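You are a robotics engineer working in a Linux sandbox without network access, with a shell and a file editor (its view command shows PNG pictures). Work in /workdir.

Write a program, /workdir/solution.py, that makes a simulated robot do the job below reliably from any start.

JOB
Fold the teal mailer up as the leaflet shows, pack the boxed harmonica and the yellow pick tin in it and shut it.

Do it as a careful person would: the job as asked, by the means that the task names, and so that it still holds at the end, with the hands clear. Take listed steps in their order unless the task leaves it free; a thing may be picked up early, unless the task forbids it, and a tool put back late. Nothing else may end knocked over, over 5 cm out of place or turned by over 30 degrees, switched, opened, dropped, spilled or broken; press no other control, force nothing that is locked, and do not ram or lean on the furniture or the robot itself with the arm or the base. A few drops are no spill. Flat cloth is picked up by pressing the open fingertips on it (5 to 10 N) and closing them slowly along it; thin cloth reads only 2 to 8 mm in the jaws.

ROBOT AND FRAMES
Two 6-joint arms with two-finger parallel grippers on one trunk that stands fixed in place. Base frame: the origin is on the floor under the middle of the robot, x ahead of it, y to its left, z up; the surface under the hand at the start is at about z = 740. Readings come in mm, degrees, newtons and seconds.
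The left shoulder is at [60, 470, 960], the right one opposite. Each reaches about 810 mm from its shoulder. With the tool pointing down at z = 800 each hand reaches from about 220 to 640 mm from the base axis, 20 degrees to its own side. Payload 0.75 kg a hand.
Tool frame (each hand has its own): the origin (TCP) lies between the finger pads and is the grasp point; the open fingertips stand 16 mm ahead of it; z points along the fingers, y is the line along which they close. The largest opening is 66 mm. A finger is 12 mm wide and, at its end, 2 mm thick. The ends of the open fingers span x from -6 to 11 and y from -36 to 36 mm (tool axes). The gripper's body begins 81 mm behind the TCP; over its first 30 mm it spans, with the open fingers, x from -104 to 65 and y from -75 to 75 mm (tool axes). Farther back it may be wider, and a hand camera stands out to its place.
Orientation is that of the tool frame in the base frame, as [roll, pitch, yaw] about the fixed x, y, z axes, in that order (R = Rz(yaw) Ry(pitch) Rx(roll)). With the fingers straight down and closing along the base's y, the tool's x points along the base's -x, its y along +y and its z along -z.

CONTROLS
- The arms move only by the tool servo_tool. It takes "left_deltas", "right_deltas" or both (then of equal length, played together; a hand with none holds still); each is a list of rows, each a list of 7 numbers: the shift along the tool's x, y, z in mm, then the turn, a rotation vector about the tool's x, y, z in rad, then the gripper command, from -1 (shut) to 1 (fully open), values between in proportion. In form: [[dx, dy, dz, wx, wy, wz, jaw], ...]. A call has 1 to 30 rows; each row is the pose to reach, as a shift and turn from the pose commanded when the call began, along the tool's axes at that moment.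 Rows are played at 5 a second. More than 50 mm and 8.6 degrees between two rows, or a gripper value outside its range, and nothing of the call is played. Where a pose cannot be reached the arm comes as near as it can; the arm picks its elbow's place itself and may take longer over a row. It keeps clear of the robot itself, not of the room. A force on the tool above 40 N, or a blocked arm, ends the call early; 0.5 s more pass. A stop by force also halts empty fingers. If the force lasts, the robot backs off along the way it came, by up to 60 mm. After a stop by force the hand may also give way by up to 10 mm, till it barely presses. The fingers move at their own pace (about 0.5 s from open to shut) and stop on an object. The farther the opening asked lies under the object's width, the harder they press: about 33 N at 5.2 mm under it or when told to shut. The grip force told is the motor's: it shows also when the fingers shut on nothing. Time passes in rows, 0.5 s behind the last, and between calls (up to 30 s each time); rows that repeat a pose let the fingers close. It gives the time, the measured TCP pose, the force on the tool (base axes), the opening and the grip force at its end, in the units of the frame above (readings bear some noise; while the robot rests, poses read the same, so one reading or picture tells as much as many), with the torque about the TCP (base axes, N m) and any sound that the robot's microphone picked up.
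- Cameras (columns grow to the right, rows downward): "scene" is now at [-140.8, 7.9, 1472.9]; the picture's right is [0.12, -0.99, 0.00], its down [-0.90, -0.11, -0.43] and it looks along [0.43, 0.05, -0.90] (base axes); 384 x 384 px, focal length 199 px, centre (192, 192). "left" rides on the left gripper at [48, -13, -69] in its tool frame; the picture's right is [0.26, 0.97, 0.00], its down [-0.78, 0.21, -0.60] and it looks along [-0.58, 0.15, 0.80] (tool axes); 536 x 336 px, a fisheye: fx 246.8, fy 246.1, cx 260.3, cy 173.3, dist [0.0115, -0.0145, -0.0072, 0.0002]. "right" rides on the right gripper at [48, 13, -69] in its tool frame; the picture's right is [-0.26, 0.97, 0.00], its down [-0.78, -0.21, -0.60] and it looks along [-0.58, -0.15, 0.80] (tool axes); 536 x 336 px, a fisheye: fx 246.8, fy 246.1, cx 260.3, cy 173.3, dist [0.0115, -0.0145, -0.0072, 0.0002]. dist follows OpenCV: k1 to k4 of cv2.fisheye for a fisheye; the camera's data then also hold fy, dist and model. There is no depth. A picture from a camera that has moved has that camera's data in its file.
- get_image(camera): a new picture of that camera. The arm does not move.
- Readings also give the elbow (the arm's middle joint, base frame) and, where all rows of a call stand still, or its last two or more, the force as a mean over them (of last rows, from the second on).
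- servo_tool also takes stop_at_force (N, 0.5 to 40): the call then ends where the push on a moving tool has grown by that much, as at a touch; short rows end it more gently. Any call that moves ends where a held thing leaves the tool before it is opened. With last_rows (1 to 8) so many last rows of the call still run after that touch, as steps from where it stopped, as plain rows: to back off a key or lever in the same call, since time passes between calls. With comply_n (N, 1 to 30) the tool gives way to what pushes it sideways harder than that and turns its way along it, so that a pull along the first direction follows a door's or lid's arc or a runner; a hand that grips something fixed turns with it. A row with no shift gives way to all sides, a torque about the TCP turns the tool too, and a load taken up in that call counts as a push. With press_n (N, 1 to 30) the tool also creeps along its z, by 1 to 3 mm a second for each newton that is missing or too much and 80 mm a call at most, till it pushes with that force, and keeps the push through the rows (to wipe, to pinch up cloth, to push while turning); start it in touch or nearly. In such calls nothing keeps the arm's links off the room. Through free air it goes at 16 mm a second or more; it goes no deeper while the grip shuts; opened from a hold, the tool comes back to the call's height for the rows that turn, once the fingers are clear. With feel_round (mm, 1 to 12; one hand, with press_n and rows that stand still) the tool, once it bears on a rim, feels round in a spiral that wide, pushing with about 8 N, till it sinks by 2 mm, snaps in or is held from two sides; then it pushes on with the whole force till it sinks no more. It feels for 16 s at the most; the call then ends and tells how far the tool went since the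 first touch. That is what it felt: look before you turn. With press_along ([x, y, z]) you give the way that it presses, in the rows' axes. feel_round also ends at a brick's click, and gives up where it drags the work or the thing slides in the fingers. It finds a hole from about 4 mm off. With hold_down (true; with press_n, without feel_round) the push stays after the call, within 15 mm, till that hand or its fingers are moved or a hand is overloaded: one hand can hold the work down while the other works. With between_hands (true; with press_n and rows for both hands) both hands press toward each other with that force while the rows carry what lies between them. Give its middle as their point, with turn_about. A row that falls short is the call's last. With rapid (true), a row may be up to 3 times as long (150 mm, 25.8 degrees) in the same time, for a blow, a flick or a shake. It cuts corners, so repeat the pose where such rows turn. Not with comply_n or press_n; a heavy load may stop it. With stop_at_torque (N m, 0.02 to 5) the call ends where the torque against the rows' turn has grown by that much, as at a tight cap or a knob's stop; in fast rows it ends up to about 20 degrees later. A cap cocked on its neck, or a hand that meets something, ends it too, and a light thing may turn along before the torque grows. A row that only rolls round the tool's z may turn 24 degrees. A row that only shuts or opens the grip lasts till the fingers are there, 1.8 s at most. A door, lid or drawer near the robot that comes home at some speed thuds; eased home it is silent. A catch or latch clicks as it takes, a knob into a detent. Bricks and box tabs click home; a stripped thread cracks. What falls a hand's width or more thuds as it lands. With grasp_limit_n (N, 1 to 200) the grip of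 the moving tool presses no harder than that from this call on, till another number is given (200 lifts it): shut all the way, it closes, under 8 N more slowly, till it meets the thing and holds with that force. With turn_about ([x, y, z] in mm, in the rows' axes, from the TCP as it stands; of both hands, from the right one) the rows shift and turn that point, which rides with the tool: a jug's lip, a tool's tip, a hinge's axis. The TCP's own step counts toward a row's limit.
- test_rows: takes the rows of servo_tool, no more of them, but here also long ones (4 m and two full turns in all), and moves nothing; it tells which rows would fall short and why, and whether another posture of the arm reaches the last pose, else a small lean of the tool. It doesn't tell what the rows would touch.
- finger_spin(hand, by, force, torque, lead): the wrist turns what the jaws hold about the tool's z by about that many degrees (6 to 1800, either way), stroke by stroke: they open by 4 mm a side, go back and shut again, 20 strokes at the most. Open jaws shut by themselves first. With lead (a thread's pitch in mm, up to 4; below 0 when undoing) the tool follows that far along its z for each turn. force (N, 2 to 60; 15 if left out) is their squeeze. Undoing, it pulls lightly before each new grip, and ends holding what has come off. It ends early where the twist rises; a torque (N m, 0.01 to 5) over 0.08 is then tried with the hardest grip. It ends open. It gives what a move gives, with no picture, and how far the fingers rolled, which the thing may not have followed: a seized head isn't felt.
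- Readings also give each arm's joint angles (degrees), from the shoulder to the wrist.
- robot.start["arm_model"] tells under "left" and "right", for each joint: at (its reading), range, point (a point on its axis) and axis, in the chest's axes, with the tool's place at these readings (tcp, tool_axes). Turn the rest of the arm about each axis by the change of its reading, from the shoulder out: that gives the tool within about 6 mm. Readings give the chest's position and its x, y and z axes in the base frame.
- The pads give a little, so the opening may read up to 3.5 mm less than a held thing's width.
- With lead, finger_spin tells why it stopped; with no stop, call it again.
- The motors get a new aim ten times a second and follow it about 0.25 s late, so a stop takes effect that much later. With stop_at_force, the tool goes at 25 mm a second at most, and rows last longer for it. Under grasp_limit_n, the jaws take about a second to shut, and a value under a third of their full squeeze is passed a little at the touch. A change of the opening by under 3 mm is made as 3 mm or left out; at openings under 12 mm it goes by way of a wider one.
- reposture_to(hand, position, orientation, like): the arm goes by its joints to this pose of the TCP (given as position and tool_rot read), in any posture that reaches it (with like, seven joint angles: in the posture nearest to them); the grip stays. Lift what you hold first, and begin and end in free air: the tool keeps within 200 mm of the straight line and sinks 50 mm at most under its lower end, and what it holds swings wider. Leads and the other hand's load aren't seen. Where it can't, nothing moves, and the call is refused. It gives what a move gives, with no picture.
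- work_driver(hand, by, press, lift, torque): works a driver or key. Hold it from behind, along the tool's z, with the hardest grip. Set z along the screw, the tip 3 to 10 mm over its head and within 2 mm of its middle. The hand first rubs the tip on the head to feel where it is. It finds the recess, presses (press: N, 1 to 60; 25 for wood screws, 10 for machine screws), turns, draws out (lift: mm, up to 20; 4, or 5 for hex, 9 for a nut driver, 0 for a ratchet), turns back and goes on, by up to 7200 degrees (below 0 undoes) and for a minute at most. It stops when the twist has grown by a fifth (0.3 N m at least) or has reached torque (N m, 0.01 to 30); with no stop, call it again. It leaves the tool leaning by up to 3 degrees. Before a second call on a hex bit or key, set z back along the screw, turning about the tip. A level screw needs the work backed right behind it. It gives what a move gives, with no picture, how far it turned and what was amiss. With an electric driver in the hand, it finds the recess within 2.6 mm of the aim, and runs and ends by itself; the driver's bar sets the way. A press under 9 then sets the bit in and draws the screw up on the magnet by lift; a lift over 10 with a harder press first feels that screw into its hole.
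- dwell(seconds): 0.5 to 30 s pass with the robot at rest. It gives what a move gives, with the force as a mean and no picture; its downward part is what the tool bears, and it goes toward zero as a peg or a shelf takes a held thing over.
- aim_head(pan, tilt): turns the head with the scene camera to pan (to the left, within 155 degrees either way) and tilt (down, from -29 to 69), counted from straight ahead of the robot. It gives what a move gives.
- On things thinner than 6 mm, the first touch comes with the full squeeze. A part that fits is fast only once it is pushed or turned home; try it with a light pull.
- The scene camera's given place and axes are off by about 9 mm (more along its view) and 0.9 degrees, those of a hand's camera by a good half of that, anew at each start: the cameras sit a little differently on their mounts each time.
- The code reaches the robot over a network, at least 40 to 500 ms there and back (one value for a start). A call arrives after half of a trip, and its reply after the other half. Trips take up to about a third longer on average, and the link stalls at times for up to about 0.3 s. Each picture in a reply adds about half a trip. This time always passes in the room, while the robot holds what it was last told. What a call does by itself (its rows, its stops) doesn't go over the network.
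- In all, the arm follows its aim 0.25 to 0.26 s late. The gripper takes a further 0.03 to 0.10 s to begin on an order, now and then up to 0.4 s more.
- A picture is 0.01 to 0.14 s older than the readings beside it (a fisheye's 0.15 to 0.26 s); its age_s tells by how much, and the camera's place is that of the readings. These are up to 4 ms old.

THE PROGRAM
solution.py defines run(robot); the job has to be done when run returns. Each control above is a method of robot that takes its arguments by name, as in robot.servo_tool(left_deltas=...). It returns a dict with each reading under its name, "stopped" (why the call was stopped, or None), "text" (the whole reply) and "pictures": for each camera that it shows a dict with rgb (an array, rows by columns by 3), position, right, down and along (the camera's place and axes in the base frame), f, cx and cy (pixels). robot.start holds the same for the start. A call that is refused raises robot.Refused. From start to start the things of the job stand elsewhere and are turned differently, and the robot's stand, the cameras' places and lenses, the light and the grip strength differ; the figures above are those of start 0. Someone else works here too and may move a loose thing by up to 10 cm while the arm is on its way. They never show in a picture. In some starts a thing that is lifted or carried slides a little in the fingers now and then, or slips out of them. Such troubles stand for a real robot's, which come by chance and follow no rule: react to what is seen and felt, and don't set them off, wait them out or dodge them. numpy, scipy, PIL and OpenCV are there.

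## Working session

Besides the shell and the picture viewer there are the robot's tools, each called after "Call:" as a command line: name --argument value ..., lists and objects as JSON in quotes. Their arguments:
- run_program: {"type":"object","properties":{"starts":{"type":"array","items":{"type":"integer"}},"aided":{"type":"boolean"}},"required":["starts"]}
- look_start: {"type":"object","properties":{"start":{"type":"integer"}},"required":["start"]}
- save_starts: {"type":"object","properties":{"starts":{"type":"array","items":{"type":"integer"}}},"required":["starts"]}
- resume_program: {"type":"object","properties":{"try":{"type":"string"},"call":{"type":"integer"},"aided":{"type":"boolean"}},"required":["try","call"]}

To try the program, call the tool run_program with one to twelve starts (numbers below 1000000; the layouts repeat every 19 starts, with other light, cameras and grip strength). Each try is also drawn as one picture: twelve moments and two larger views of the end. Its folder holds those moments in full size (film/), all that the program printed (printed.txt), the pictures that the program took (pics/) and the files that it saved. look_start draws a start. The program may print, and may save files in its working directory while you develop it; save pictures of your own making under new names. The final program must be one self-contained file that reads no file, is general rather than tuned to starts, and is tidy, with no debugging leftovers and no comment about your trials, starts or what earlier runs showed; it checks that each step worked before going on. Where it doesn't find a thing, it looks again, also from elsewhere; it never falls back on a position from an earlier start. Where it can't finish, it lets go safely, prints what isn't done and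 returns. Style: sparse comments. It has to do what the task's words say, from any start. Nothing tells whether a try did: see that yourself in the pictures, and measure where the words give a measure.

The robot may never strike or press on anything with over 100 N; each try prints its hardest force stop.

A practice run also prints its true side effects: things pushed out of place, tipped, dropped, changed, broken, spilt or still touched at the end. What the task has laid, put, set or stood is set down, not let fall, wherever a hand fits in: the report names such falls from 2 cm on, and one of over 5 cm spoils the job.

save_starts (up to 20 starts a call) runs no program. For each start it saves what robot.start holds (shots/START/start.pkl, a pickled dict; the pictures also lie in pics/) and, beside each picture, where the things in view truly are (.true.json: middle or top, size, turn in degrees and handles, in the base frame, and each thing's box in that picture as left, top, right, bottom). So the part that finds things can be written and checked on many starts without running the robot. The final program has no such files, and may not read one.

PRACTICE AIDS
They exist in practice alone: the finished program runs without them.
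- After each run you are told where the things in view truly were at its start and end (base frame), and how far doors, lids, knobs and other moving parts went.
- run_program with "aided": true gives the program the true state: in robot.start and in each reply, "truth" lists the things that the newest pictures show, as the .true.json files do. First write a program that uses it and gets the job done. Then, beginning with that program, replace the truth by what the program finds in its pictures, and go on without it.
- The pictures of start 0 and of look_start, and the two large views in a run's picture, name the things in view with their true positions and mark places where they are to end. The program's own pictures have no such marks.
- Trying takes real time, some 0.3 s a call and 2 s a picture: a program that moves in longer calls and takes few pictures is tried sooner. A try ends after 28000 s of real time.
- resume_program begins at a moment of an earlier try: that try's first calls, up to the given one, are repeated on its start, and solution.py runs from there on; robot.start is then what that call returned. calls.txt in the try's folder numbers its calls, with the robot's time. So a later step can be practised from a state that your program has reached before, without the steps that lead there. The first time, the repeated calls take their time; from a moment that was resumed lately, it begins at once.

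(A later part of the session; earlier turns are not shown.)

```bash
cd /workdir && cat dev/p2.py
```

```text
# The mailer

CARD = 1.5


def mirrored(half):
    return half + [(x, -y) for x, y in half[::-1]]


def cut_panels():
    """For each panel: its parent, a point of its crease, the way from there into it, and its outline on the blank."""
    panels = {
        'base': (None, None, None, mirrored([(-53.5, 88.3), (53.5, 88.3)])),
        'front': ('base', (-53.5, 0), (-1, 0),
                  mirrored([(-104.5, 3), (-108, 8.5), (-114.6, 10.5), (-114.6, 84.8), (-53.5, 84.8)])),
        'back': ('base', (53.5, 0), (1, 0), mirrored([(53.5, 84.8), (114.6, 84.8)])),
        'lid': ('back', (114.6, 0), (1, 0), mirrored([(114.6, 77), (218.5, 77)])),
        'tuck': ('lid', (218.5, 0), (1, 0),
                 mirrored([(218.5, 72.3), (253, 72.3), (261, 70.8), (267.4, 66.5), (271.8, 60), (273.3, 52)]))}
    ear = [(57, 84.8), (61, 134), (98, 134), (111.5, 110), (113, 84.8)]
    wing = [(118, 77), (120, 87), (124, 96), (131, 106), (140, 114.5), (150, 121.7), (162, 129), (194, 129),
            (211.5, 80), (212, 77)]
    for hand, side in SIDE.items():
        for name, parent, crease, line in (
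                ('front ear', 'front', 84.8, [(-x, y) for x, y in ear]),
                ('back ear', 'back', 84.8, ear),
                ('outer', 'base', 88.3, [(-55, 88.3), (-55, 149.2), (55, 149.2), (55, 88.3)]),
                ('top', hand + ' outer', 149.2, [(-52, 149.2), (-51.5, 156.3), (51.5, 156.3), (52, 149.2)]),
                ('inner', hand + ' top', 156.3, [(-51.5, 156.3), (-48, 216), (48, 216), (51.5, 156.3)]),
                ('wing', 'lid', 77, wing)):
            panels[f'{hand} {name}'] = parent, (0, side * crease), (0, side), [(x, side * y) for x, y in line]
    return panels


PANELS = cut_panels()
NAMES = list(PANELS)


def family(*names):
    return [n for name in names for n in (name, *family(*(child for child in NAMES if PANELS[child][0] == name)))]


def panel_map():
    labels = np.full((500, 500), -1, np.int16)
    for k, name in enumerate(NAMES):
        corners = (np.array(PANELS[name][3])[:, ::-1] + [250, 170]) * 8
        cv2.fillPoly(labels, [corners.round().astype(np.int32)], k, shift=3)
    return labels


PANEL_MAP = panel_map()


def panel_at(P):
    i = np.clip(P[..., :2] + [170.5, 250.5], 0, 499).astype(int)
    return PANEL_MAP[i[..., 0], i[..., 1]]


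def card_edges():
    """Points along the panels' outlines: panel, place, tangent and whether the card is cut there."""
    rows = []
    for k, name in enumerate(NAMES):
        line = np.array(PANELS[name][3], float)
        if cv2.contourArea(line.astype(np.float32), True) < 0:
            line = line[::-1]
        for p, q in zip(line, np.roll(line, -1, 0)):
            n = round(norm(q - p) / 5)
            rows += [[k, *(p + (q - p) * (i + .5) / n), CARD, *(q - p) / norm(q - p), 0] for i in range(n)]
    rows = np.array(rows)
    P, T = rows[:, 1:4], rows[:, 4:]
    return rows[:, 0].astype(int), P, T, panel_at(P + 1.5 * np.cross(T, Z)) < 0


EDGE_PANEL, EDGE_POINT, EDGE_WAY, EDGE_CUT = card_edges()


def turned(G, P):
    return np.einsum('nij,nj->ni', G, P)


class Box:
    """The mailer's place (x, y, yaw) and the angle of each crease."""

    def __init__(self, at, fold=None):
        self.at = np.array(at, float)
        self.fold = dict(fold or dict.fromkeys(NAMES[1:], 0.0))

    def base(self):
        return rot(Z, self.at[2]), np.array([*self.at[:2], TABLE])

    def frames(self, fold=None):
        """Turns and shifts that take each panel from the flat blank to its place in the room."""
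        fold, frames = {**self.fold, **(fold or {})}, {'base': self.base()}
        for name in NAMES[1:]:
            parent, crease, way, _ = PANELS[name]
            (G, t), H, p = frames[parent], rot([way[1], -way[0], 0], fold[name]), np.array([*crease, CARD])
            frames[name] = G @ H, t + G @ (p - H @ p)
        return [np.array(column) for column in zip(*frames.values())]

    def panel(self, name, fold=None):
        return [column[NAMES.index(name)] for column in self.frames(fold)]

    def upright(self, name, **fold):
        """A frame on the panel's crease whose axes are the mailer's while the panel stands upright."""
        G, t = self.panel(name, fold)
        return G @ rot(Y, 90), t + G @ [*PANELS[name][1], CARD]

    def local(self, p):
        G, t = self.base()
        return (p - t) @ G


# Seeing

def project(pic, P):
    """Pixels of points given in the camera's axes."""
    r = norm(P[..., :2]) + 1e-9
    if 'dist' in pic:
        t = np.arctan2(r, P[..., 2])
        scale = t * np.polyval([*pic['dist'][3::-1], 1], np.minimum(t * t, 2.2)) / r
    else:
        scale = 1 / np.maximum(P[..., 2], 1)
    return P[..., :2] * scale[..., None] * [pic['f'], pic.get('fy', pic['f'])] + [pic['cx'], pic['cy']]


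def fisheye_rays(pic, uv):
    flat = (uv - [pic['cx'], pic['cy']]) / [pic['f'], pic['fy']]
    t = r = norm(flat) + 1e-9
    for _ in range(8):
        t = r / np.polyval([*pic['dist'][3::-1], 1], np.minimum(t * t, 2.2))
    return np.c_[flat * (np.sin(t) / r)[:, None], np.cos(t)]


def sample(image, uv):
    return map_coordinates(image, [uv[..., 1], uv[..., 0]], order=1, mode='nearest')


def normals(pic, c, R, P, tangent, out):
    uv = project(pic, (P - c) @ R)
    t, o = (project(pic, (P + .1 * way - c) @ R) - uv for way in (tangent, out))
    n = np.c_[t[:, 1], -t[:, 0]] / (norm(t)[:, None] + 1e-12)
    return uv, n * np.where((n * o).sum(1) < 0, -1, 1)[:, None]


def depth(G, t, c, D):
    """How many of their own lengths the rays D go from c before they meet card."""
    o, d = np.einsum('ki,kij->kj', c - t, G)[:, None], D @ G
    u = (2 * CARD * (o[..., 2] > CARD) - o[..., 2]) / (d[..., 2] + 1e-9)
    return np.where((u > 0) & (panel_at(o + u[..., None] * d) == np.arange(len(G))[:, None]), u, np.inf).min(0)


# Points on the card's edges as a camera sees them; outline: with no card behind them; facing: not seen edge-on.
Edges = namedtuple('Edges', 'panel point uv normal length outline facing')


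class View:
    """A picture with its camera's place, how teal it is, and where no hand hides the room."""

    def __init__(self, pic, c, R, hands=()):
        self.pic, self.c, self.R = pic, c, R
        self.rgb = cv2.GaussianBlur(pic['rgb'].astype(np.float32), (0, 0), .7)
        r, g, b = self.rgb.transpose(2, 0, 1)
        self.chroma, hue = (g + b) / 2 - r, (g - b) / np.maximum(r - b, 1)
        self.teal = self.chroma / (r + g + b + 40)
        self.warm = np.float32((r - b > .06 * (r + g + b + 30)) & (hue < .95))
        self.hue = np.where(self.warm, np.maximum(hue, -.1), .45)
        self.light = cv2.blur(self.rgb.max(2), (3, 3))
        hidden = np.zeros(self.teal.shape, np.uint8)
        for w in hands:
            for part in hand_parts(w.gap) @ w.R.T + w.p:
                P = np.concatenate([part * k + part[:, None] * (1 - k) for k in (.25, .5)]).reshape(-1, 3)
                if ((P - c) @ R[:, 2]).min() > 5:
                    cv2.fillConvexPoly(hidden, cv2.convexHull(self.pixels(P).astype(np.int32)), 1)
        self.known = (1 - cv2.dilate(hidden, np.ones((9, 9)))).astype(np.float32) * (self.light > 14)
        self.known[[0, -1]] = self.known[:, [0, -1]] = 0
        vote = np.clip((self.teal - .08) / .05, -1.0 * (self.light > 35), 1)
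        self.vote = cv2.GaussianBlur(vote * self.known, (0, 0), 2)

    def pixels(self, P, slip=np.zeros(6)):
        return project(self.pic, (P - self.c - slip[:3]) @ (rodr(slip[3:] / 200) @ self.R))

    def expect(self, G, t, slip=np.zeros(6)):
        """The edges that should show if the panels have the turns G and the shifts t."""
        Gk, tk = G[EDGE_PANEL], t[EDGE_PANEL]
        P = EDGE_POINT + np.outer(np.sign(((self.c - tk) * Gk[..., 2]).sum(1) - CARD), CARD * Z)
        D, T = turned(Gk, P) + tk - self.c, turned(Gk, EDGE_WAY)
        out, far = np.cross(T, Gk[..., 2]), norm(D)
        across = np.cross(T, D)
        pixel = across * (np.sign((across * out).sum(1)) * far / self.pic['f'] / (norm(across) + 1e-9))[:, None]
        brown = -(D * out).sum(1) * 2 * CARD * self.pic['f'] / far ** 2 > 1.5
        shown = (depth(G, t, self.c, D - .7 * out) > 1 - 1 / far) & np.isfinite(depth(G, t, self.c, D - 5 * pixel))
        beyond = np.minimum(depth(G, t, self.c, D + .8 * pixel + .7 * out), depth(G, t, self.c, D + 4 * pixel))
        in_sight = (D @ self.R[:, 2] > .4 * far) & (D[:, 0] + self.c[0] > 170)
        k = shown & in_sight & (np.isinf(beyond) | EDGE_CUT & (beyond > 1 + 8 / far * ~brown))
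        uv = self.pixels(self.c + D[k], slip)
        n = self.pixels(self.c + D[k] + pixel[k], slip) - uv
        return Edges(EDGE_PANEL[k], P[k], uv, n / norm(n)[:, None], (norm(across) / far ** 2)[k] * 5 * self.pic['f'],
                     np.isinf(beyond[k]), (abs((D * Gk[..., 2]).sum(1)) > .15 * far)[k])

    def match(self, edges, reach):
        """For each edge point: how far along its normal the picture has an edge, whether it has, and whether it must."""
        steps = np.arange(-reach - 4.5, reach + 4.6, .5)
        line = edges.uv[:, None] + edges.normal[:, None] * steps[:, None]
        teal, chroma, light, known = (sample(image, line) for image in (self.teal, self.chroma, self.light, self.known))

        def by(values, shift):
            return values[..., 9 + shift:len(steps) - 9 + shift]
        inside, outside = np.maximum(by(teal, -5), by(teal, -9)), np.minimum(by(teal, 2), by(teal, 4))
        fall, glare = by(chroma, -2) - by(chroma, 2), by(light, 2) - by(light, -2)
        ends = (outside < np.minimum(inside - .07, .1)) * np.maximum(fall / 3, glare / 30)
        shades = ~edges.outline[:, None] * (by(teal, -5) > .1) * abs(fall) / (4 + .2 * abs(by(chroma, 0)))
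        strength = np.maximum(ends, shades) * (inside > .08) * (by(known, 0) > .5)
        best = (strength * (1 - .6 * (by(steps, 0) / reach) ** 2)).argmax(1)
        known = known[:, abs(steps + 1.25) < 1.5].min(1) > .5
        found = known & (strength.max(1) > 1)
        lit = sample(self.light, edges.uv - 3 * edges.normal) > 35
        return by(steps, 0)[best], found, found | known & lit & (edges.facing | ~edges.outline)

    def denies(self, edges):
        """Points of the outline that have no teal inside or only teal outside."""
        line = edges.uv[:, None] + edges.normal[:, None] * np.array([-9, -7, -5, -3, 3, 5, 7])[:, None]
        teal, known = sample(self.teal, line), sample(self.known * (self.light > 30), line) > .5
        bare = (teal[:, :4].max(1) < .04) & known[:, :4].all(1) & edges.facing
        return edges.outline & (bare | (teal[:, 4:].min(1) > .08) & known[:, 4:].all(1))

    def covers(self, G, t):
        """How well the card, so placed, agrees with the teal area."""
        uv = np.mgrid[4:self.teal.shape[1]:8, 4:self.teal.shape[0]:8].reshape(2, -1).T
        return sample(self.vote, uv) @ np.isfinite(depth(G, t, self.c, fisheye_rays(self.pic, uv) @ self.R.T))


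def among(panels, names):
    return np.isin(panels, [NAMES.index(name) for name in names])


def slide(box, views, skip, far):
    """Tries the mailer at many places round its own and keeps the one at which its outline fits best."""
    G, t = box.frames()
    n = min(round(far / 4), 18)
    steps, yaws = np.linspace(-far, far, 2 * n + 1), np.linspace(-.35 * far, .35 * far, 2 * math.ceil(.55 * n) + 1)
    grid = np.stack(np.meshgrid(steps, steps, yaws), -1).reshape(-1, 3)
    score = -.05 * norm(grid)
    for v in views:
        e = v.expect(G, t)
        use = np.flatnonzero(e.outline & ~among(e.panel, skip))[::2 + n // 8]
        Q = (turned(G[e.panel], e.point) + t[e.panel] - t[0])[use]
        uv = v.pixels(Q @ yawed(grid[:, 2]).transpose(0, 2, 1) + t[0] + grid[:, None] * [1, 1, 0])
        score += (sample(v.vote, uv - 5 * e.normal[use]) - sample(v.vote, uv + 5 * e.normal[use])).sum(1)
    box.at = box.at + grid[score.argmax()]


def sweep(box, views, name, skip, angles):
    """Tries a panel at many angles and keeps the one at which edges and teal area fit best."""
    def score(deg):
        total, (G, t) = -.04 * abs(deg - box.fold[name]), box.frames({name: deg})
        for v in views:
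            e = v.expect(G, t)
            off, found, told = v.match(e, 4)
            gain = np.where(found, .2 * (1 - abs(off) / 8), -np.where(e.outline, .1, .05) * told)
            total += v.covers(G, t) + (gain * e.length) @ ~among(e.panel, skip)
        return total
    box.fold[name] = max(angles, key=score)


def refine(box, views, spreads, reaches, skip=()):
    """Fits place, angles and small slips of the cameras to the edges; counts outline points found, sought, denied."""
    x = prior = np.r_[box.at, list(box.fold.values()), np.zeros(6 * len(views))]
    spread = np.r_[15, 15, 10, [spreads.get(name, .7) for name in box.fold], np.ones(6 * len(views))]

    def unpack(x):
        return Box(x[:3], dict(zip(box.fold, x[3:]))), x[3 + len(box.fold):].reshape(-1, 6)

    def moved(x):
        guess, slips = unpack(x)
        G, t = guess.frames()
        return np.concatenate([((v.pixels(turned(G[e.panel], e.point) + t[e.panel], slip) - e.uv) * e.normal).sum(1)
                               for v, slip, e in zip(views, slips, edges)])
    for reach in reaches:
        guess, slips = unpack(x)
        edges = [v.expect(*guess.frames(), slip) for v, slip in zip(views, slips)]
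        off, found, told = np.hstack([v.match(e, reach) for v, e in zip(views, edges)])
        panel, outline = np.hstack([(e.panel, e.outline) for e in edges])
        weight = found * ~among(panel, skip) * (.2 + .3 * outline)
        J, step = np.array([moved(x + .1 * e) for e in np.eye(len(x))]).T * 10, 0 * x
        for _ in range(6):
            Jw = J.T * weight / (1 + ((J @ step - off) * 3 / reach) ** 2)
            step = np.linalg.solve(Jw @ J + np.diag(spread ** -2.), Jw @ off + (prior - x) / spread ** 2)
        x = x + step
    box.at = x[:3]
    box.fold.update({name: deg for name, deg in unpack(x)[0].fold.items() if name in spreads})
    denied = sum(v.denies(v.expect(*box.frames(), slip)).sum() for v, slip in zip(views, unpack(x)[1]))
    return outline @ (found * (abs(J @ step - off) < 1.8)), outline @ told, denied


def fit_box(box, views, loose, changed, far):
    """loose: the range of each crease that is free to move; changed: those whose angle may be anywhere in it."""
    changed = [name for name in NAMES if name in changed]
    if far:
        slide(box, views, family(*changed), far)
        refine(box, views, {}, (9, 6), family(*changed))
    for i, name in enumerate(changed):
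        sweep(box, views, name, family(*changed[i + 1:]), np.arange(*loose[name], 3.))
    return refine(box, views, {name: 10 if name in changed else 3 for name in loose}, (6, 4, 3))


def best_fit(b, views, changed, far):
    """Searches ever more widely until a fit is clearly right, or else takes the best one if it is fair."""
    fits = []
    for names, far in ((changed, far), (changed, 48), (b.loose, 48), (changed, 125), (b.loose, 125)):
        box = Box(b.box.at, b.box.fold)
        found, sought, denied = fit_box(box, views, b.loose, names, far)
        seen(b, box, views, names, far, found, sought, denied)  #D
        if found > max(50, .86 * sought):
            return box
        fair = found > max(25, .5 * sought, 3.3 * denied)
        fits.append((found - denied - .3 * (sought - found) - 15 * bool(fits), fair, box))
    _, fair, box = max(fits, key=lambda fit: fit[0])
    check(fair, 'the mailer does not look as it should')
    return box


def see(b, arms, *changed, far=16):
    """Brings the mailer's place and the angles of its loose panels up to date."""
    views = [b.view(a) for a in arms]
    b.box = best_fit(b, views, changed, far)
    return views


def oblong(length, width):
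    half = [(x, width / 2, 0, 1) for x in np.linspace(-.42, .42, 7) * length]
    half += [(length / 2, y, 1, 0) for y in np.linspace(-.3, .3, 4) * width]
    return np.r_[half, -np.array(half)]


def disc(radius):
    return np.array([[radius * cos(t), radius * sin(t), cos(t), sin(t)] for t in range(0, 360, 18)])


# rim: points with their normals; tint: how hue and brightness tell the thing from the wood round it.
Thing = namedtuple('Thing', 'name rim height width yaws tint')
HARMONICA = Thing('harmonica', oblong(108, 34), 21, 34, range(0, 180, 15), (-4, 0))
TIN = Thing('pick tin', disc(25), 16, 50, [0], (8, 2))


def locate(thing, view, low, high, floor=TABLE):
    """Where between the corners low and high the thing's outline stands out best: a score and (x, y, yaw)."""
    like = thing.tint[0] * view.hue + thing.tint[1] * np.log(view.rgb[..., 0] + 20)

    def best(xs, ys, yaws, inset, sharpness):
        grid = np.stack(np.meshgrid(xs, ys, yaws), -1).reshape(-1, 3)
        turn = yawed(grid[:, 2]).transpose(0, 2, 1)[:, :2]
        P, n = thing.rim[:, :2] @ turn + grid[:, None] * [1, 1, 0], thing.rim[:, 2:] @ turn
        P[..., 2] = floor + thing.height * (((view.c - P) * n).sum(2) < 0)
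        inner, outer = view.pixels(P - inset * n), view.pixels(P + inset * n)
        known = sample(view.known, inner) * sample(view.known, outer)
        rise = np.clip(sample(like, inner) - sample(like, outer), -1, 1) * sample(view.warm, inner)
        weight = np.maximum(known.sum(1), .8 * len(thing.rim))
        mean = (known * rise).sum(1) / weight
        score = mean - .5 * np.sqrt((known * (rise - mean[:, None]) ** 2).sum(1) / weight)
        return score.max(), np.average(grid, 0, np.exp((score - score.max()) * sharpness))
    at = best(np.arange(low[0], high[0], 6), np.arange(low[1], high[1], 6), thing.yaws, 7, 1e4)[1]
    for step, inset in ((1.5, 3.5), (.7, 2.5)):
        at = best(*(at[:, None] + np.outer([1, 1, 1.6], np.arange(-5, 6) * step)), inset, 100)[1]
    return best(*at[:, None], 5, 1)[0], at


# Measuring the arms against the flat blank

# Stretches of the blank's left half whose edges stand clear.
OUTLINE = [[(-114.7, 12), (-114.7, 84)], [(-113, 87), (-111.5, 110), (-98, 134), (-61, 134)], [(-55, 137), (-55, 148)],
           [(-51.5, 152), (-48, 216), (-38, 216)], [(-18, 216), (18, 216)], [(38, 216), (48, 216), (51.5, 152)],
           [(55, 148), (55, 137)], [(61, 134), (98, 134), (111.5, 110), (112.5, 94)],
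           [(124, 96), (131, 106), (140, 114.5), (150, 121.7), (162, 129), (194, 129), (211.5, 80)],
           [(222, 72.3), (253, 72.3), (261, 70.8), (267.4, 66.5), (271.8, 60), (273.3, 52), (273.3, 0)]]
# Where each hand looks from: place over the table, slant of the fingers and spin.
OUTLOOKS = [((-40, 170, 190), (0, 0), -50), ((10, 110, 110), (.1, -.25), -130), ((20, 30, 120), (.3, -.7), -170),
            ((0, 40, 130), (.2, -.6), 0), ((-60, 60, 110), (-.35, -.35), 10), ((60, 170, 100), (-.2, .15), -70),
            ((-30, -10, 110), (0, -.4), -90)]


def finger_edges():
    """Points on the outlines of the open fingers, with tangents and outward ways."""
    rows = []
    for s in (1, -1):
        rows += [([-1.23 - .365 * k, s * (33 + .102 * k), 15.7 - k], [-.365, s * .102, -1], -X)
                 for k in np.linspace(2, 50, 17)]
        rows += [([8.5 + .204 * k, s * (35.25 + .426 * k), 15.7 - k], [.204, s * .426, -1], X)
                 for k in np.linspace(2, 30, 15)]
        rows += [([k, s * 33, 15.7], X, Z) for k in np.linspace(.7, 6.6, 8)]
    return np.array(rows).transpose(1, 0, 2)


def fit_mount(a, pics):
    """Where the camera sits on the hand, from the fingers' outlines."""
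    (c, R), pic, (P, T, O) = nominal_mount(a.side), pics[0], finger_edges()
    light = np.mean([p['rgb'].max(2).astype(np.float32) for p in pics], 0)
    coarse, fine = np.log(cv2.GaussianBlur(light, (0, 0), 1) + 20), cv2.GaussianBlur(light, (0, 0), .7)
    n = normals(pic, c, R, P, T, O)[1][::2]
    grid = np.mgrid[-14:15, -14:15, -14:15].reshape(3, -1).T
    uv = project(pic, (P[::2] - c - grid[:, None]) @ R)
    score = np.clip(sample(coarse, uv + 2.5 * n) - sample(coarse, uv - 2.5 * n), -.3, .5).mean(1)
    x = np.r_[grid[score.argmax()], 0., 0, 0]

    def mount(x):
        return c + x[:3], rodr(x[3:] / 400) @ R

    def misses(x):
        c, R = mount(x)
        return np.r_[((project(pic, (P - c) @ R) - edge) * n).sum(1) * found, x * [.05, .05, .05, .2, .2, .2]]
    for reach in (6, 3, 2):
        uv, n = normals(pic, *mount(x), P, T, O)
        steps = np.arange(-reach - 1, reach + 1.01, .2)
        values = sample(fine, uv[:, None] + n[:, None] * steps[:, None])
        rise = values[:, 10:] - values[:, :-10]
        k = rise.argmax(1)
        found, edge = (rise.max(1) > 12) & (k > 0) & (k < rise.shape[1] - 1), uv + n * steps[5:-5][k][:, None]
        x = least_squares(misses, x, loss='cauchy', f_scale=.5).x
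    note('mount', a.name, np.mean(found & (abs(misses(x)[:len(P)]) < 1)).round(2), x[:3].round(1))  #D
    return mount(x)


def match_blank(view, yaws, cell=4):
    """The place (x, y, yaw) at which the flat blank covers most teal and least wood."""
    xs, ys = np.arange(-100, 860, cell), np.arange(-480, 480, cell)
    P = np.stack([*np.meshgrid(xs, ys, indexing='ij'), np.full((len(xs), len(ys)), TABLE + 2)], -1)
    ahead = (P - view.c) @ view.R[:, 2] > .3 * norm(P - view.c)
    teal = sample(view.teal * view.known, view.pixels(P)) * ahead
    votes = (1.0 * (teal > .06) - (teal < -.06)).astype(np.float32)
    shape, n, tries = np.array(mirrored(sum(OUTLINE, []))), 310 // cell, []
    for yaw in yaws:
        mask = np.zeros((2 * n + 1, 2 * n + 1), np.uint8)
        corners = (shape @ rot(Z, yaw)[:2, :2].T / cell + n)[:, ::-1] * 16
        cv2.fillPoly(mask, [corners.round().astype(np.int32)], 1, shift=4)
        kernel = (2.0 * mask - cv2.dilate(mask, np.ones((17, 17)))).astype(np.float32)
        score = cv2.filter2D(votes, -1, kernel, borderType=cv2.BORDER_CONSTANT) / abs(kernel).sum()
        i, j = np.unravel_index(score.argmax(), score.shape)
        tries.append((score[i, j], xs[i], ys[j], yaw))
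    return np.array(max(tries)[1:], float)


def blank_outline():
    rows = []
    for line in map(np.array, OUTLINE):
        for p, q in zip(line, line[1:]):
            n, (tx, ty) = max(1, int(norm(q - p) / 4)), (q - p) / norm(q - p)
            for x, y in p + np.outer((np.arange(n) + .5) / n, q - p):
                rows += [([x, y, 2 * CARD], [tx, ty, 0]), ([x, -y, 2 * CARD], [-tx, ty, 0])]
    P, T = np.array(rows).transpose(1, 0, 2)
    return P, T, np.cross(Z, T)


def trace_blank(view, box):
    """Points of the blank's outline with the pixels and normals at which the picture shows them."""
    (G, t), (P, T, O) = box.base(), blank_outline()
    c, R = (view.c - t) @ G, G.T @ view.R

    def misses(x):
        return ((project(view.pic, (Q[found] - c - x[:3]) @ (rodr(x[3:] / 300) @ R)) - edge[found]) * n[found]).sum(1)
    for reach in (30, 20, 12, 8, 5, 4, 3):
        Q = P - np.outer(((c - P) * O).sum(1) > 0, CARD * Z)
        uv, n = normals(view.pic, c, R, Q, T, O)
        steps = np.arange(-reach - 3, reach + 3.01, .25)
        teal = sample(view.teal * view.known, uv[:, None] + n[:, None] * steps[:, None])
        drop = (teal[:, 8:-16] - teal[:, 16:-8]) * ((teal[:, :-24] > .05) & (teal[:, 24:] < -.05))
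        found, edge = drop.max(1) > .04, uv + n * steps[12:-12][drop.argmax(1)][:, None]
        if found.sum() < 20:
            return [], [], []
        x = least_squares(lambda x: np.r_[misses(x), .1 * x], np.zeros(6), loss='soft_l1',
                          f_scale=max(reach / 8, .5)).x
        good = abs(misses(x)) < 1.2
        c, R = c + x[:3], rodr(x[3:] / 300) @ R
    return Q[found][good], edge[found][good], n[found][good]


def outlook(a, near, place, slant, spin):
    way = np.array([slant[0], a.side * slant[1], -1])
    tilt = rot(np.cross(-Z, way), math.degrees(math.atan(norm(slant)))) if any(slant) else np.eye(3)
    p = np.array([np.clip(near[0] + 30, 340, 370), .5 * near[1], TABLE]) + np.multiply(place, [1, a.side, 1])
    poses = [Pose(p + a.side * out * Y, tilt @ tool(a.side * spin)) for out in range(0, 200, 5)]
    return next((w for w in poses if a.joints(w) is not None), poses[0])


def calibrate(b):
    """Finds the blank, and from each hand's pictures of it the offsets of that arm's joints."""
    b.first_view = b.view()
    near, traces = match_blank(b.first_view, range(-180, 180, 3)), []
    for a in b.arms:
        o, pics = b.other(a), []
        b.swing({o: Pose(np.array([350, o.side * 320, 980.]), tool(-o.side * 50))}, hold=0)
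        for spot in OUTLOOKS:
            b.swing({a: outlook(a, near, *spot)}, hold=2)
            pics.append(b.picture(a))
        a.mount = fit_mount(a, pics)
        for pic in pics:
            view = View(pic, *a.camera(pic['q']))
            Q, uv, n = trace_blank(view, Box(match_blank(view, near[2] + np.arange(-12, 13, 3))))
            if len(Q) > 80:
                traces.append((a, pic, Q, uv, n))
    if min(sum(trace[0] is a for trace in traces) for a in b.arms) < 4:
        raise Trouble('the hands do not see enough of the blank')

    def misses(x):
        (G, t), parts = Box(x[:3]).base(), [.5 * x[3:]]
        for a, own in zip(b.arms, x[3:].reshape(2, 9)):
            a.offsets, a.shift = own[:6], own[6:]
        for a, pic, Q, uv, n in traces:
            c, R = a.camera(pic['q'])
            parts.append(((project(pic, (Q @ G.T + t - c) @ R) - uv) * n).sum(1))
        return parts
    x = np.r_[near, np.zeros(18)]
    for loss in ('linear', 'soft_l1'):
        x = least_squares(lambda x: np.concatenate(misses(x)), x, loss=loss).x
    worst = max(np.median(abs(part)) for part in misses(x)[1:])
    note('cal', len(traces), round(worst, 2), near, x.round(1))  #D
    # A blank that was moved between the pictures leaves misses or offsets that no arm has.
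    sound = worst < 1.5 and abs(x[3:].reshape(2, 9)[:, 6:]).max() < 15
    misses(x * sound)
    for a in b.arms:
        a.goal = a.pose(a.aim)
    if not sound:
        raise Trouble('the pictures of the blank disagree')
    b.box = Box(x[:3])
```

```bash
cd /workdir && sed -n 1,380p dev/p3.py
```

```text
# Looking and holding

ASIDE = -20, 160, 140
GRIPS = {'front': ((-53.5, 20, 38), lean(32, 0, -90)), 'side': ((-28, 84.8, 44), lean(0, -25, -180))}


def at(b, a, p, R, gap=SHUT, finger=0, push=(0, 0, 0), frame=None):
    """A pose on the mailer, given as for the left hand; finger picks one fingertip in place of their middle."""
    (G, t), M = frame or b.box.base(), np.diag([1., a.side, 1])
    return Pose(t + G @ M @ (p - R[:, 1] * finger * gap / 2), G @ M @ R @ M, gap, G @ M @ push)


def parked(a):
    return Pose(np.array([330, 290 * a.side, 980.]), lean(30 * a.side, 0, -90 * a.side))


def hover(b, a, w):
    """Goes near the work and makes sure from there that the mailer has not been moved."""
    b.swing({a: w}, hold=2)
    see(b, [a], far=0)


def inspect(b, a, p, *changed):
    """Looks from near by, and from farther off as well if a panel isn't where it was thought to be."""
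    thought, w = b.box, at(b, a, p, lean(30, 0, -90), OPEN)
    b.swing({a: w}, hold=2)
    views = see(b, [a], *changed)
    if any(abs(b.box.fold[name] - thought.fold[name]) > 10 for name in changed):
        b.swing({a: parked(a)}, hold=2)
        b.box = thought
        b.box = best_fit(b, [*views, b.view(a)], changed, 16)
        b.swing({a: w})


def release(b):
    if b.holder:
        a, w, b.holder = b.holder, b.anchor, None
        b.go(a, w, hold=1)
        b.go(a, w.but(gap=30), hold=1)
        b.go(a, w.but(gap=30).back(70), step=15)


def survey(b, *changed):
    release(b)
    b.swing({a: parked(a) for a in b.arms}, hold=2)
    see(b, b.arms, *changed)


def pin(b, a, p, leans):
    """Presses the card onto the table with the open fingertips, in the first lean that the arm takes with ease."""
    def pose():
        return max((at(b, a, (*p, 4), lean(*k), OPEN) for k in leans), key=lambda w: min(a.ease(w, w.back(60)), 8))
    hover(b, a, pose().back(60))
    w = pose()
    b.reach(a, w.back(10), 2.5)
    b.go(a, w, w.but(push=-16 * Z), step=4)


def unpin(b, a):
    w = a.goal.but(push=0 * Z)
    b.go(a, w, w.back(8), w.back(60), step=15)
    b.swing({a: parked(a)})


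def grasp(b, a, wall):
    def pose():
        return at(b, a, GRIPS[wall][0] - 36 * cos(b.box.fold['front']) * X, GRIPS[wall][1], 34)
    survey(b)
    hover(b, a, pose().back(70))
    w = pose()
    b.reach(a, w.back(36))
    b.reach(a, w, 1.6, step=8)
    b.go(a, w.but(gap=SHUT), hold=3)
    check(1 < a.width < 12, f'the {wall} wall is not in the jaws')
    b.holder, b.held, b.anchor = a, wall, w.but(gap=SHUT)
    b.box.at[:2] -= 36 * cos(b.box.fold['front']) * b.box.base()[0][:2, 0]
    b.box.fold['front'] = 90


def take(b, a, wall, to):
    """Holds the mailer by a wall, slides it to where the other hand can work on it and presses it down."""
    if (b.holder, b.held) == (a, wall):
        b.swing({b.other(a): parked(b.other(a))}, hold=0)
    else:
        grasp(b, a, wall)
    route = []
    for place in np.linspace(b.box.at, to, 5):
        G = rot(Z, place[2] - b.box.at[2])
        route.append(Pose(np.r_[place[:2], TABLE] + G @ (b.anchor.p - b.box.base()[1]), G @ b.anchor.R, SHUT))
    b.go(a, *route, step=8, turn=3, hold=1)
    b.settle(a)
    b.anchor, b.box.at = route[-1], np.array(to, float)
    b.go(a, b.anchor.but(push=-7 * Z), hold=1)
    check(a.width > 1, f'the {wall} wall has slipped out of the jaws')


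# The front and back walls

def glide(b, routes):
    """Slides fingertips over the table. One that sticks would dig in ever harder, so it backs up and goes on higher."""
    lift = dict.fromkeys(routes, 0)
    for poses in stages(routes, 10, 8):
        for _ in range(4):
            b.follow({a: [w.moved(lift[a] * Z)] for a, w in zip(routes, poses)}, step=5, turn=2)
            stuck = [a for a in routes if norm(a.error()[:2]) > 7]
            if not stuck:
                break
            for a in stuck:
                b.go(a, a.goal.but(p=a.pose().p))
                lift[a] += 1.2
        lift = {a: max(up - .3, 0) for a, up in lift.items()}


def drag(b, goal):
    """Slides the flat blank by two fingertips in the notches between its back ears and its wings."""
    def notch(a, y, z, push=0):
        def pose(k, y, z):
            return at(b, a, (118, y, z + 3), lean(*k, -90), push=-push * Z)
        leans = [(out, ahead) for out in range(15, 56, 10) for ahead in range(0, -31, -10)]
        return pose(max(leans, key=lambda k: min(a.ease(pose(k, 95, 0), pose(k, 125, 40)), 25) + .4 * k[1]
                        - .02 * abs(k[0] - 30)), y, z)

    def both(*route, **options):
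        b.follow({a: [notch(a, *k) for k in route] for a in b.arms}, **options)
    b.swing({a: notch(a, 125, 40) for a in b.arms}, hold=2)
    see(b, b.arms)
    both((125, 40), (112, 7), hold=1)
    for a in b.arms:
        b.settle(a, 2)
    both((110, 0), (110, 0, 1.2), step=4)
    routes = {a: [] for a in b.arms}
    for b.box.at in np.linspace(b.box.at, goal, 5):
        for a in b.arms:
            routes[a].append(notch(a, 90, 0, 1.2))
    glide(b, routes)
    both((100, 0), (106, 8), (125, 40), step=15)


def lay_askew(b, within):
    """Turns the blank so that one hand pushes straight at its front edge and the other at a back ear; gives both."""
    s = math.copysign(1, b.box.at[2])
    goal = np.array([348, -20 * s, 47 * s])
    for more in range(5):
        if norm((goal - b.box.at) * [1, 1, 2.5]) < within + more:
            return b.arms[::-int(s)]
        drag(b, goal)
        survey(b)
    raise Trouble('the blank does not follow the fingers')


def about(b, a, crease, out, R):
    """Poses of the outer fingertip at some radius and angle round a crease that lies on the table."""
    finger = np.sign(out @ R[:, 1])
    toe = 4.85 * abs(R[2, 0]) + max(0, -2.2 * finger * R[2, 1])

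    def tip(r, deg, gap=OPEN, shift=0):
        return at(b, a, np.r_[crease, toe] + r * (out * cos(deg) + Z * sin(deg)) + shift, R, gap, finger)
    return tip


def pry(b, a, name, tip, r, enough):
    """Bends a flat panel off the table by the friction of a fingertip on its cut edge."""
    inward, reach = tip(r - 1, 0).p - tip(r, 0).p, tip(r, 0).p - shoulder(a.side)
    askew = math.degrees(math.atan2(np.cross(inward, reach)[2], inward @ reach))
    # The arm is stiff along its reach, and only a push near that line keeps the finger from skidding.
    push = 14 * rot(Z, np.clip(.65 * askew, -20, 20)) @ inward
    hover(b, a, tip(r + 14, 0).moved(45 * Z))
    for _ in range(6):
        if b.box.fold[name] > enough:
            return
        b.reach(a, tip(r + 7, 0).moved(5 * Z))
        b.go(a, tip(r + 6, 0).but(push=-3.5 * Z), *[tip(r - 3, 0).but(push=6.5 * inward - 3.5 * Z)] * 3,
             tip(r - 2, 0).but(push=push - 3 * Z), step=3)
        b.go(a, *[tip(r - 2, deg).but(push=push) for deg in (0, 0, 0, *range(1, 9), *range(10, 31, 2))])
        b.go(a, tip(r, 30), tip(r + 14, 30), tip(r + 14, 0).moved(45 * Z), hold=2)
        see(b, [a], name, far=8)
    raise Trouble(f'the {name} panel does not come off the table')


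def raise_front(b):
    b.loose.update({'front': (0, 120), 'left front ear': (-24, 4), 'right front ear': (-24, 4)})
    if b.box.fold['front'] < 78:
        a, o = lay_askew(b, 12)
        pin(b, o, (24, -3), [(0, 20, 0), (0, 10, 0), (10, 10, 0)])
        tip = about(b, a, (-53.5, 30), -X, rot(Y, -12) @ lean(35, 0, -90))
        pry(b, a, 'front', tip, 61, 6)
        now = min(b.box.fold['front'], 68)
        under = min(61 * sin(now) - 1, 16) * np.array([.32, 0, -1])

        def scoop(deg):
            """The fingertip goes along with the panel's edge, which would jam if it had to slide."""
            push = np.interp(deg, [now, 50], [5, 2]) * (tip(60, deg).p - tip(61, deg).p)
            return tip(61, deg, shift=under).but(push=push)

        def press(deg):
            return tip(50, deg - 5, 24, 40 * Y)
        b.reach(a, tip(61, now, shift=under - 8 * X + 2 * Z))
        b.go(a, tip(61, now, shift=under), *map(scoop, np.linspace(now, 70, 24)), step=4)
        b.go(a, tip(49, 76, 44, 25 * Y), *map(press, range(95, 156, 5)), step=4, hold=26)
        b.go(a, *map(press, range(145, 74, -10)), step=6, hold=1)
        b.go(a, press(75).moved(30 * Z), press(75).back(90))
        b.box.fold.update({'front': 87, 'left front ear': -14, 'right front ear': -14})
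        unpin(b, o)
        survey(b, 'front')
        check(b.box.fold['front'] > 78, 'the front wall does not stay up')
    b.loose['front'] = 70, 115


def raise_back(b):
    """Pries up one of the back wall's ears and swings the wall up by it."""
    a, o = lay_askew(b, 20)[::-1] if b.box.fold['back'] < 10 else b.arms[::1 if b.box.at[2] > 0 else -1]
    ear, z = a.name + ' back ear', -np.array([sin(35), cos(35), 0])
    flat = np.array([np.cross(Z, z), Z, z]).T
    b.loose.update({'back': (0, 110), ear: (-30, 60), o.name + ' back ear': (-21, 4)})

    def grip(wall, deg, gap=SHUT, finger=0):
        return at(b, a, (88, 110, CARD + finger * CARD), flat, gap, finger,
                  frame=b.box.panel(ear, {'back': wall, ear: deg}))

    def swung(wall):
        return grip(wall, np.interp(wall, [0, 45, 90, 120, 155], [50, 35, 0, -20, -35]))
    if b.box.fold['back'] < 35:
        pin(b, o, (70, 50), [(20, 0, -90), (28, -5, -90), (36, -10, -90), (44, -15, -90)])
        tip = about(b, a, (86, 84.8), Y, rot(X, 50) @ flat)
        pry(b, a, ear, tip, 49, 12)
        b.go(a, tip(56, 1).moved(4 * Z))
        b.go(a, tip(56, 1), tip(41, 1), tip(37, 12), tip(35, 30), grip(0, 50, OPEN, -1), step=3)
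        b.go(a, grip(0, 50, 8, -1), step=4)
        b.go(a, grip(0, 50), hold=3)
        unpin(b, o)
        now = 0
    elif b.box.fold['back'] < 72:
        now = b.box.fold['back']
        w = grip(now, b.box.fold[ear], 40)
        b.swing({a: w.back(60)}, hold=0)
        b.reach(a, w.back(36))
        b.go(a, w, w.but(gap=SHUT), step=10, hold=3)
    if b.box.fold['back'] < 72:
        check(1 < a.width < 12, 'the back ear is not in the jaws')
        start, route = b.box.at, []
        for wall in np.linspace(now, 90, 10)[1:]:
            b.box.at = start + ([385, 16 - 16 * a.side, 0] - start) * max(wall - 20, 0) / 70
            route.append(swung(wall))
        b.go(a, *route, step=8, turn=3)
        b.go(a, *[swung(wall).but(push=-5 * Z) for wall in range(105, 151, 15)], turn=2.5, hold=26)
        b.go(a, *[swung(wall).but(push=-3 * Z) for wall in range(140, 89, -10)], grip(90, 10), turn=3, hold=2)
        b.go(a, grip(90, 10, 30), hold=2)
        b.go(a, grip(90, 10, 30).back(25), grip(90, 10, 30).back(35).moved(60 * Z))
        b.box.fold.update({'back': 84, ear: 3, o.name + ' back ear': -8})
        survey(b, 'back', ear)
        check(b.box.fold['back'] > 72, 'the back wall does not stay up')
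    b.loose['back'] = 55, 112


# The ears and the side walls

def fold_ear(b, a, wall, to):
    """Sweeps an ear far into the mailer, from where it springs back to about square."""
    e, behind = (1, 30) if wall == 'back' else (-1, 18)

    def tip(deg, force=0, r=38):
        along, normal = np.array([-e * sin(deg), cos(deg), 0]), np.array([e * cos(deg), sin(deg), 0])
        crease, k = [e * (53.5 + 22 * cos(b.box.fold[wall])), 84.8, 24], np.clip((50 - deg) / 70, 0, 1)
        R = lean(44 + 11 * k, -27 + 25 * k, -184) if wall == 'back' else lean(45, -3, -175)
        return at(b, a, crease + r * along + 6.5 * normal, R, push=-force * normal)
    now = b.box.fold[f'{a.name} {wall} ear'] - behind
    b.swing({a: tip(now, r=65).moved(55 * Z)}, hold=0)
    b.go(a, tip(now, r=65), tip(now), step=12)
    b.go(a, *[tip(deg, max(deg, 0) / 60) for deg in np.linspace(now, to, 16)], step=6, hold=1)
    b.insist(a)
    b.go(a, *[tip(deg, (deg - 80) / 30) for deg in np.linspace(to, 80, 5)], tip(70), step=8)
    b.go(a, tip(70).back(30), tip(70).back(40).moved(50 * Z))
    b.box.fold[f'{a.name} {wall} ear'] = 87


def fold_ears(b, a):
    take(b, b.other(a), 'front', (388, 15, -14 * a.side))
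    ears = {wall: f'{a.name} {wall} ear' for wall in ('back', 'front')}
    b.loose.update(dict.fromkeys(ears.values(), (-25, 115)))
    for more in (0, 6, 12, None):
        inspect(b, a, (0, 115, 110), 'back', *ears.values())
        open_ears = [wall for wall, ear in ears.items() if b.box.fold[ear] < 78]
        if not open_ears:
            break
        check(more is not None, 'an ear does not stay in')
        for wall in open_ears:
            fold_ear(b, a, wall, {'back': 152, 'front': 138}[wall] + more)
    b.loose.update(dict.fromkeys(ears.values(), (60, 112)))


def right_back(b, a, to):
    """Pushes the back wall upright by the lid's wing."""
    def tip(wall, off=0):
        G, t = b.box.panel(a.name + ' wing', {'back': wall})
        return at(b, a, 0 * Z, lean(45, 22, 0)).but(p=t + G @ [172, 105 * a.side, -6 - off])
    now = b.box.fold['back']
    b.swing({a: tip(now, 14).back(70)}, hold=0)
    b.reach(a, tip(now, 14))
    b.go(a, tip(to), step=5, hold=2)
    b.go(a, tip(now, 10), tip(now, 10).back(60))
    b.box.fold['back'] = 85


def raise_side(b, a):
    """The holding hand tips the mailer, so that a finger of the other gets under the side flap and can bend it up."""
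    def under(y, z, gap=46):
        return at(b, a, (-15, y, z), lean(50, 10, 0), gap, 1)
    o, w, (G, t) = b.holder, b.anchor, b.box.base()
    tilt, pivot = rot(G[:, 0], 10.5 * a.side), t - 88 * a.side * G[:, 1]
    b.swing({a: under(240, 50, OPEN)}, hold=0)
    b.go(o, w, Pose(pivot + tilt @ (w.p - pivot) + 4 * Z, tilt @ w.R, SHUT), hold=1)
    b.reach(a, under(236, 11, OPEN))
    b.go(a, under(195, 11, OPEN), step=8)
    b.follow({a: [under(194, 20, OPEN), under(189, 35, OPEN)], o: [w, w.but(push=-8 * Z)]}, step=6, hold=1)
    b.go(a, under(170, 66, 56), under(140, 89), under(103, 98), under(80, 98), under(62, 91), step=6, hold=2)
    b.go(a, under(90, 100), under(140, 92), under(185, 75), step=10)
    b.go(a, under(200, 130))
    b.box.fold.update({a.name + ' outer': 46, a.name + ' top': 12})


def over_side(b, a, z, gap=SHUT, force=0):
    return at(b, a, (-5, 83.5, z), lean(12, -14, -180), gap, push=-force * Z)


def roll_side(b, a):
    """Rolls the inner wall over the ears, squeezes it against the outer one and drags its tabs home."""
    def jaws(y, z, out, gap):
        return at(b, a, (-5, y, z), lean(out, np.interp(out, [0, 30], [-14, -22]), -180), gap, 1)

    def pinch(gap, z, up=0):
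        return at(b, a, (-5, 84.8, z), lean(0, -14, -180), gap, push=up * Z)
    walls, clicks = family(a.name + ' outer'), b.clicks
    if sum(b.box.fold[name] for name in walls[1:]) < 45:
        way_in = (185, 115, 30, 50), (175, 72, 30, 50), (124, 90, 28, 50), (98, 91, 26, 50), (76, 82, 25, 52), \
            (65, 73, 25, 49)
    else:
        way_in = (125, 130, 45, OPEN), (106, 86, 45, OPEN), (73, 87, 45, OPEN), (46, 92, 45, OPEN)
    b.swing({a: jaws(*way_in[0])}, hold=0)
    b.reach(a, jaws(*way_in[1]))
    # This is how the walls spring back if the tabs do not take.
    b.box.fold.update(zip(walls, (54, 45, 50)))
    b.go(a, *[jaws(*k) for k in (*way_in[2:], (56, 67, 25, 44), (51, 60, 22, 43), (50, 49, 14, 42), (52, 37, 6, 39),
                                 (58, 26, 0, 33))], step=5)
    b.go(b.holder, b.anchor.but(push=-5 * Z))
    for k in ((22, 29), (14, 30, 2)):
        b.go(a, pinch(*k), hold=3)
    for force in (18, 22, 26, 28, 28, 28):
        b.go(a, pinch(SHUT, 31, 3), hold=7, grasp_limit_n=200)
        b.go(a, pinch(SHUT, 31, -force), hold=5, grasp_limit_n=7)
        if b.clicks - clicks > 1:
            b.box.fold.update(dict.fromkeys(walls, 90))
            break
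    b.go(a, pinch(SHUT, 25), pinch(24, 25), hold=2, grasp_limit_n=200)
    b.go(a, over_side(b, a, 80, 24), step=12, hold=1)
    check(b.clicks - clicks > 1, 'the tabs do not click')


def press_top(b, a):
    b.swing({a: over_side(b, a, 80)}, hold=0)
    b.go(a, over_side(b, a, 74), hold=3)
    b.settle(a)
    b.go(a, over_side(b, a, 65), over_side(b, a, 65, force=16), step=3, hold=2)
    b.go(a, over_side(b, a, 66), over_side(b, a, 80), over_side(b, a, 95).moved(30 * a.side * b.box.base()[0][:, 1]))


def lock_side(b, a):
    take(b, b.other(a), 'front', (392, 4 - 42 * a.side, 18 * a.side))
    outer = a.name + ' outer'
    b.loose.update(dict.fromkeys(family(outer), (0, 97)))
    if b.box.fold[outer] < 35:
        inspect(b, a, ASIDE, 'back')
        raise_side(b, a)
    if b.box.fold[outer] < 80:
        inspect(b, a, ASIDE, outer, 'back')
        check(b.box.fold[outer] > 35, 'the side wall does not stay up')
        # A back wall that leans out lifts its ear into the way of the wall top.
        for least, to in ((85, 94), (82, 100)):
            if b.box.fold['back'] < least:
```

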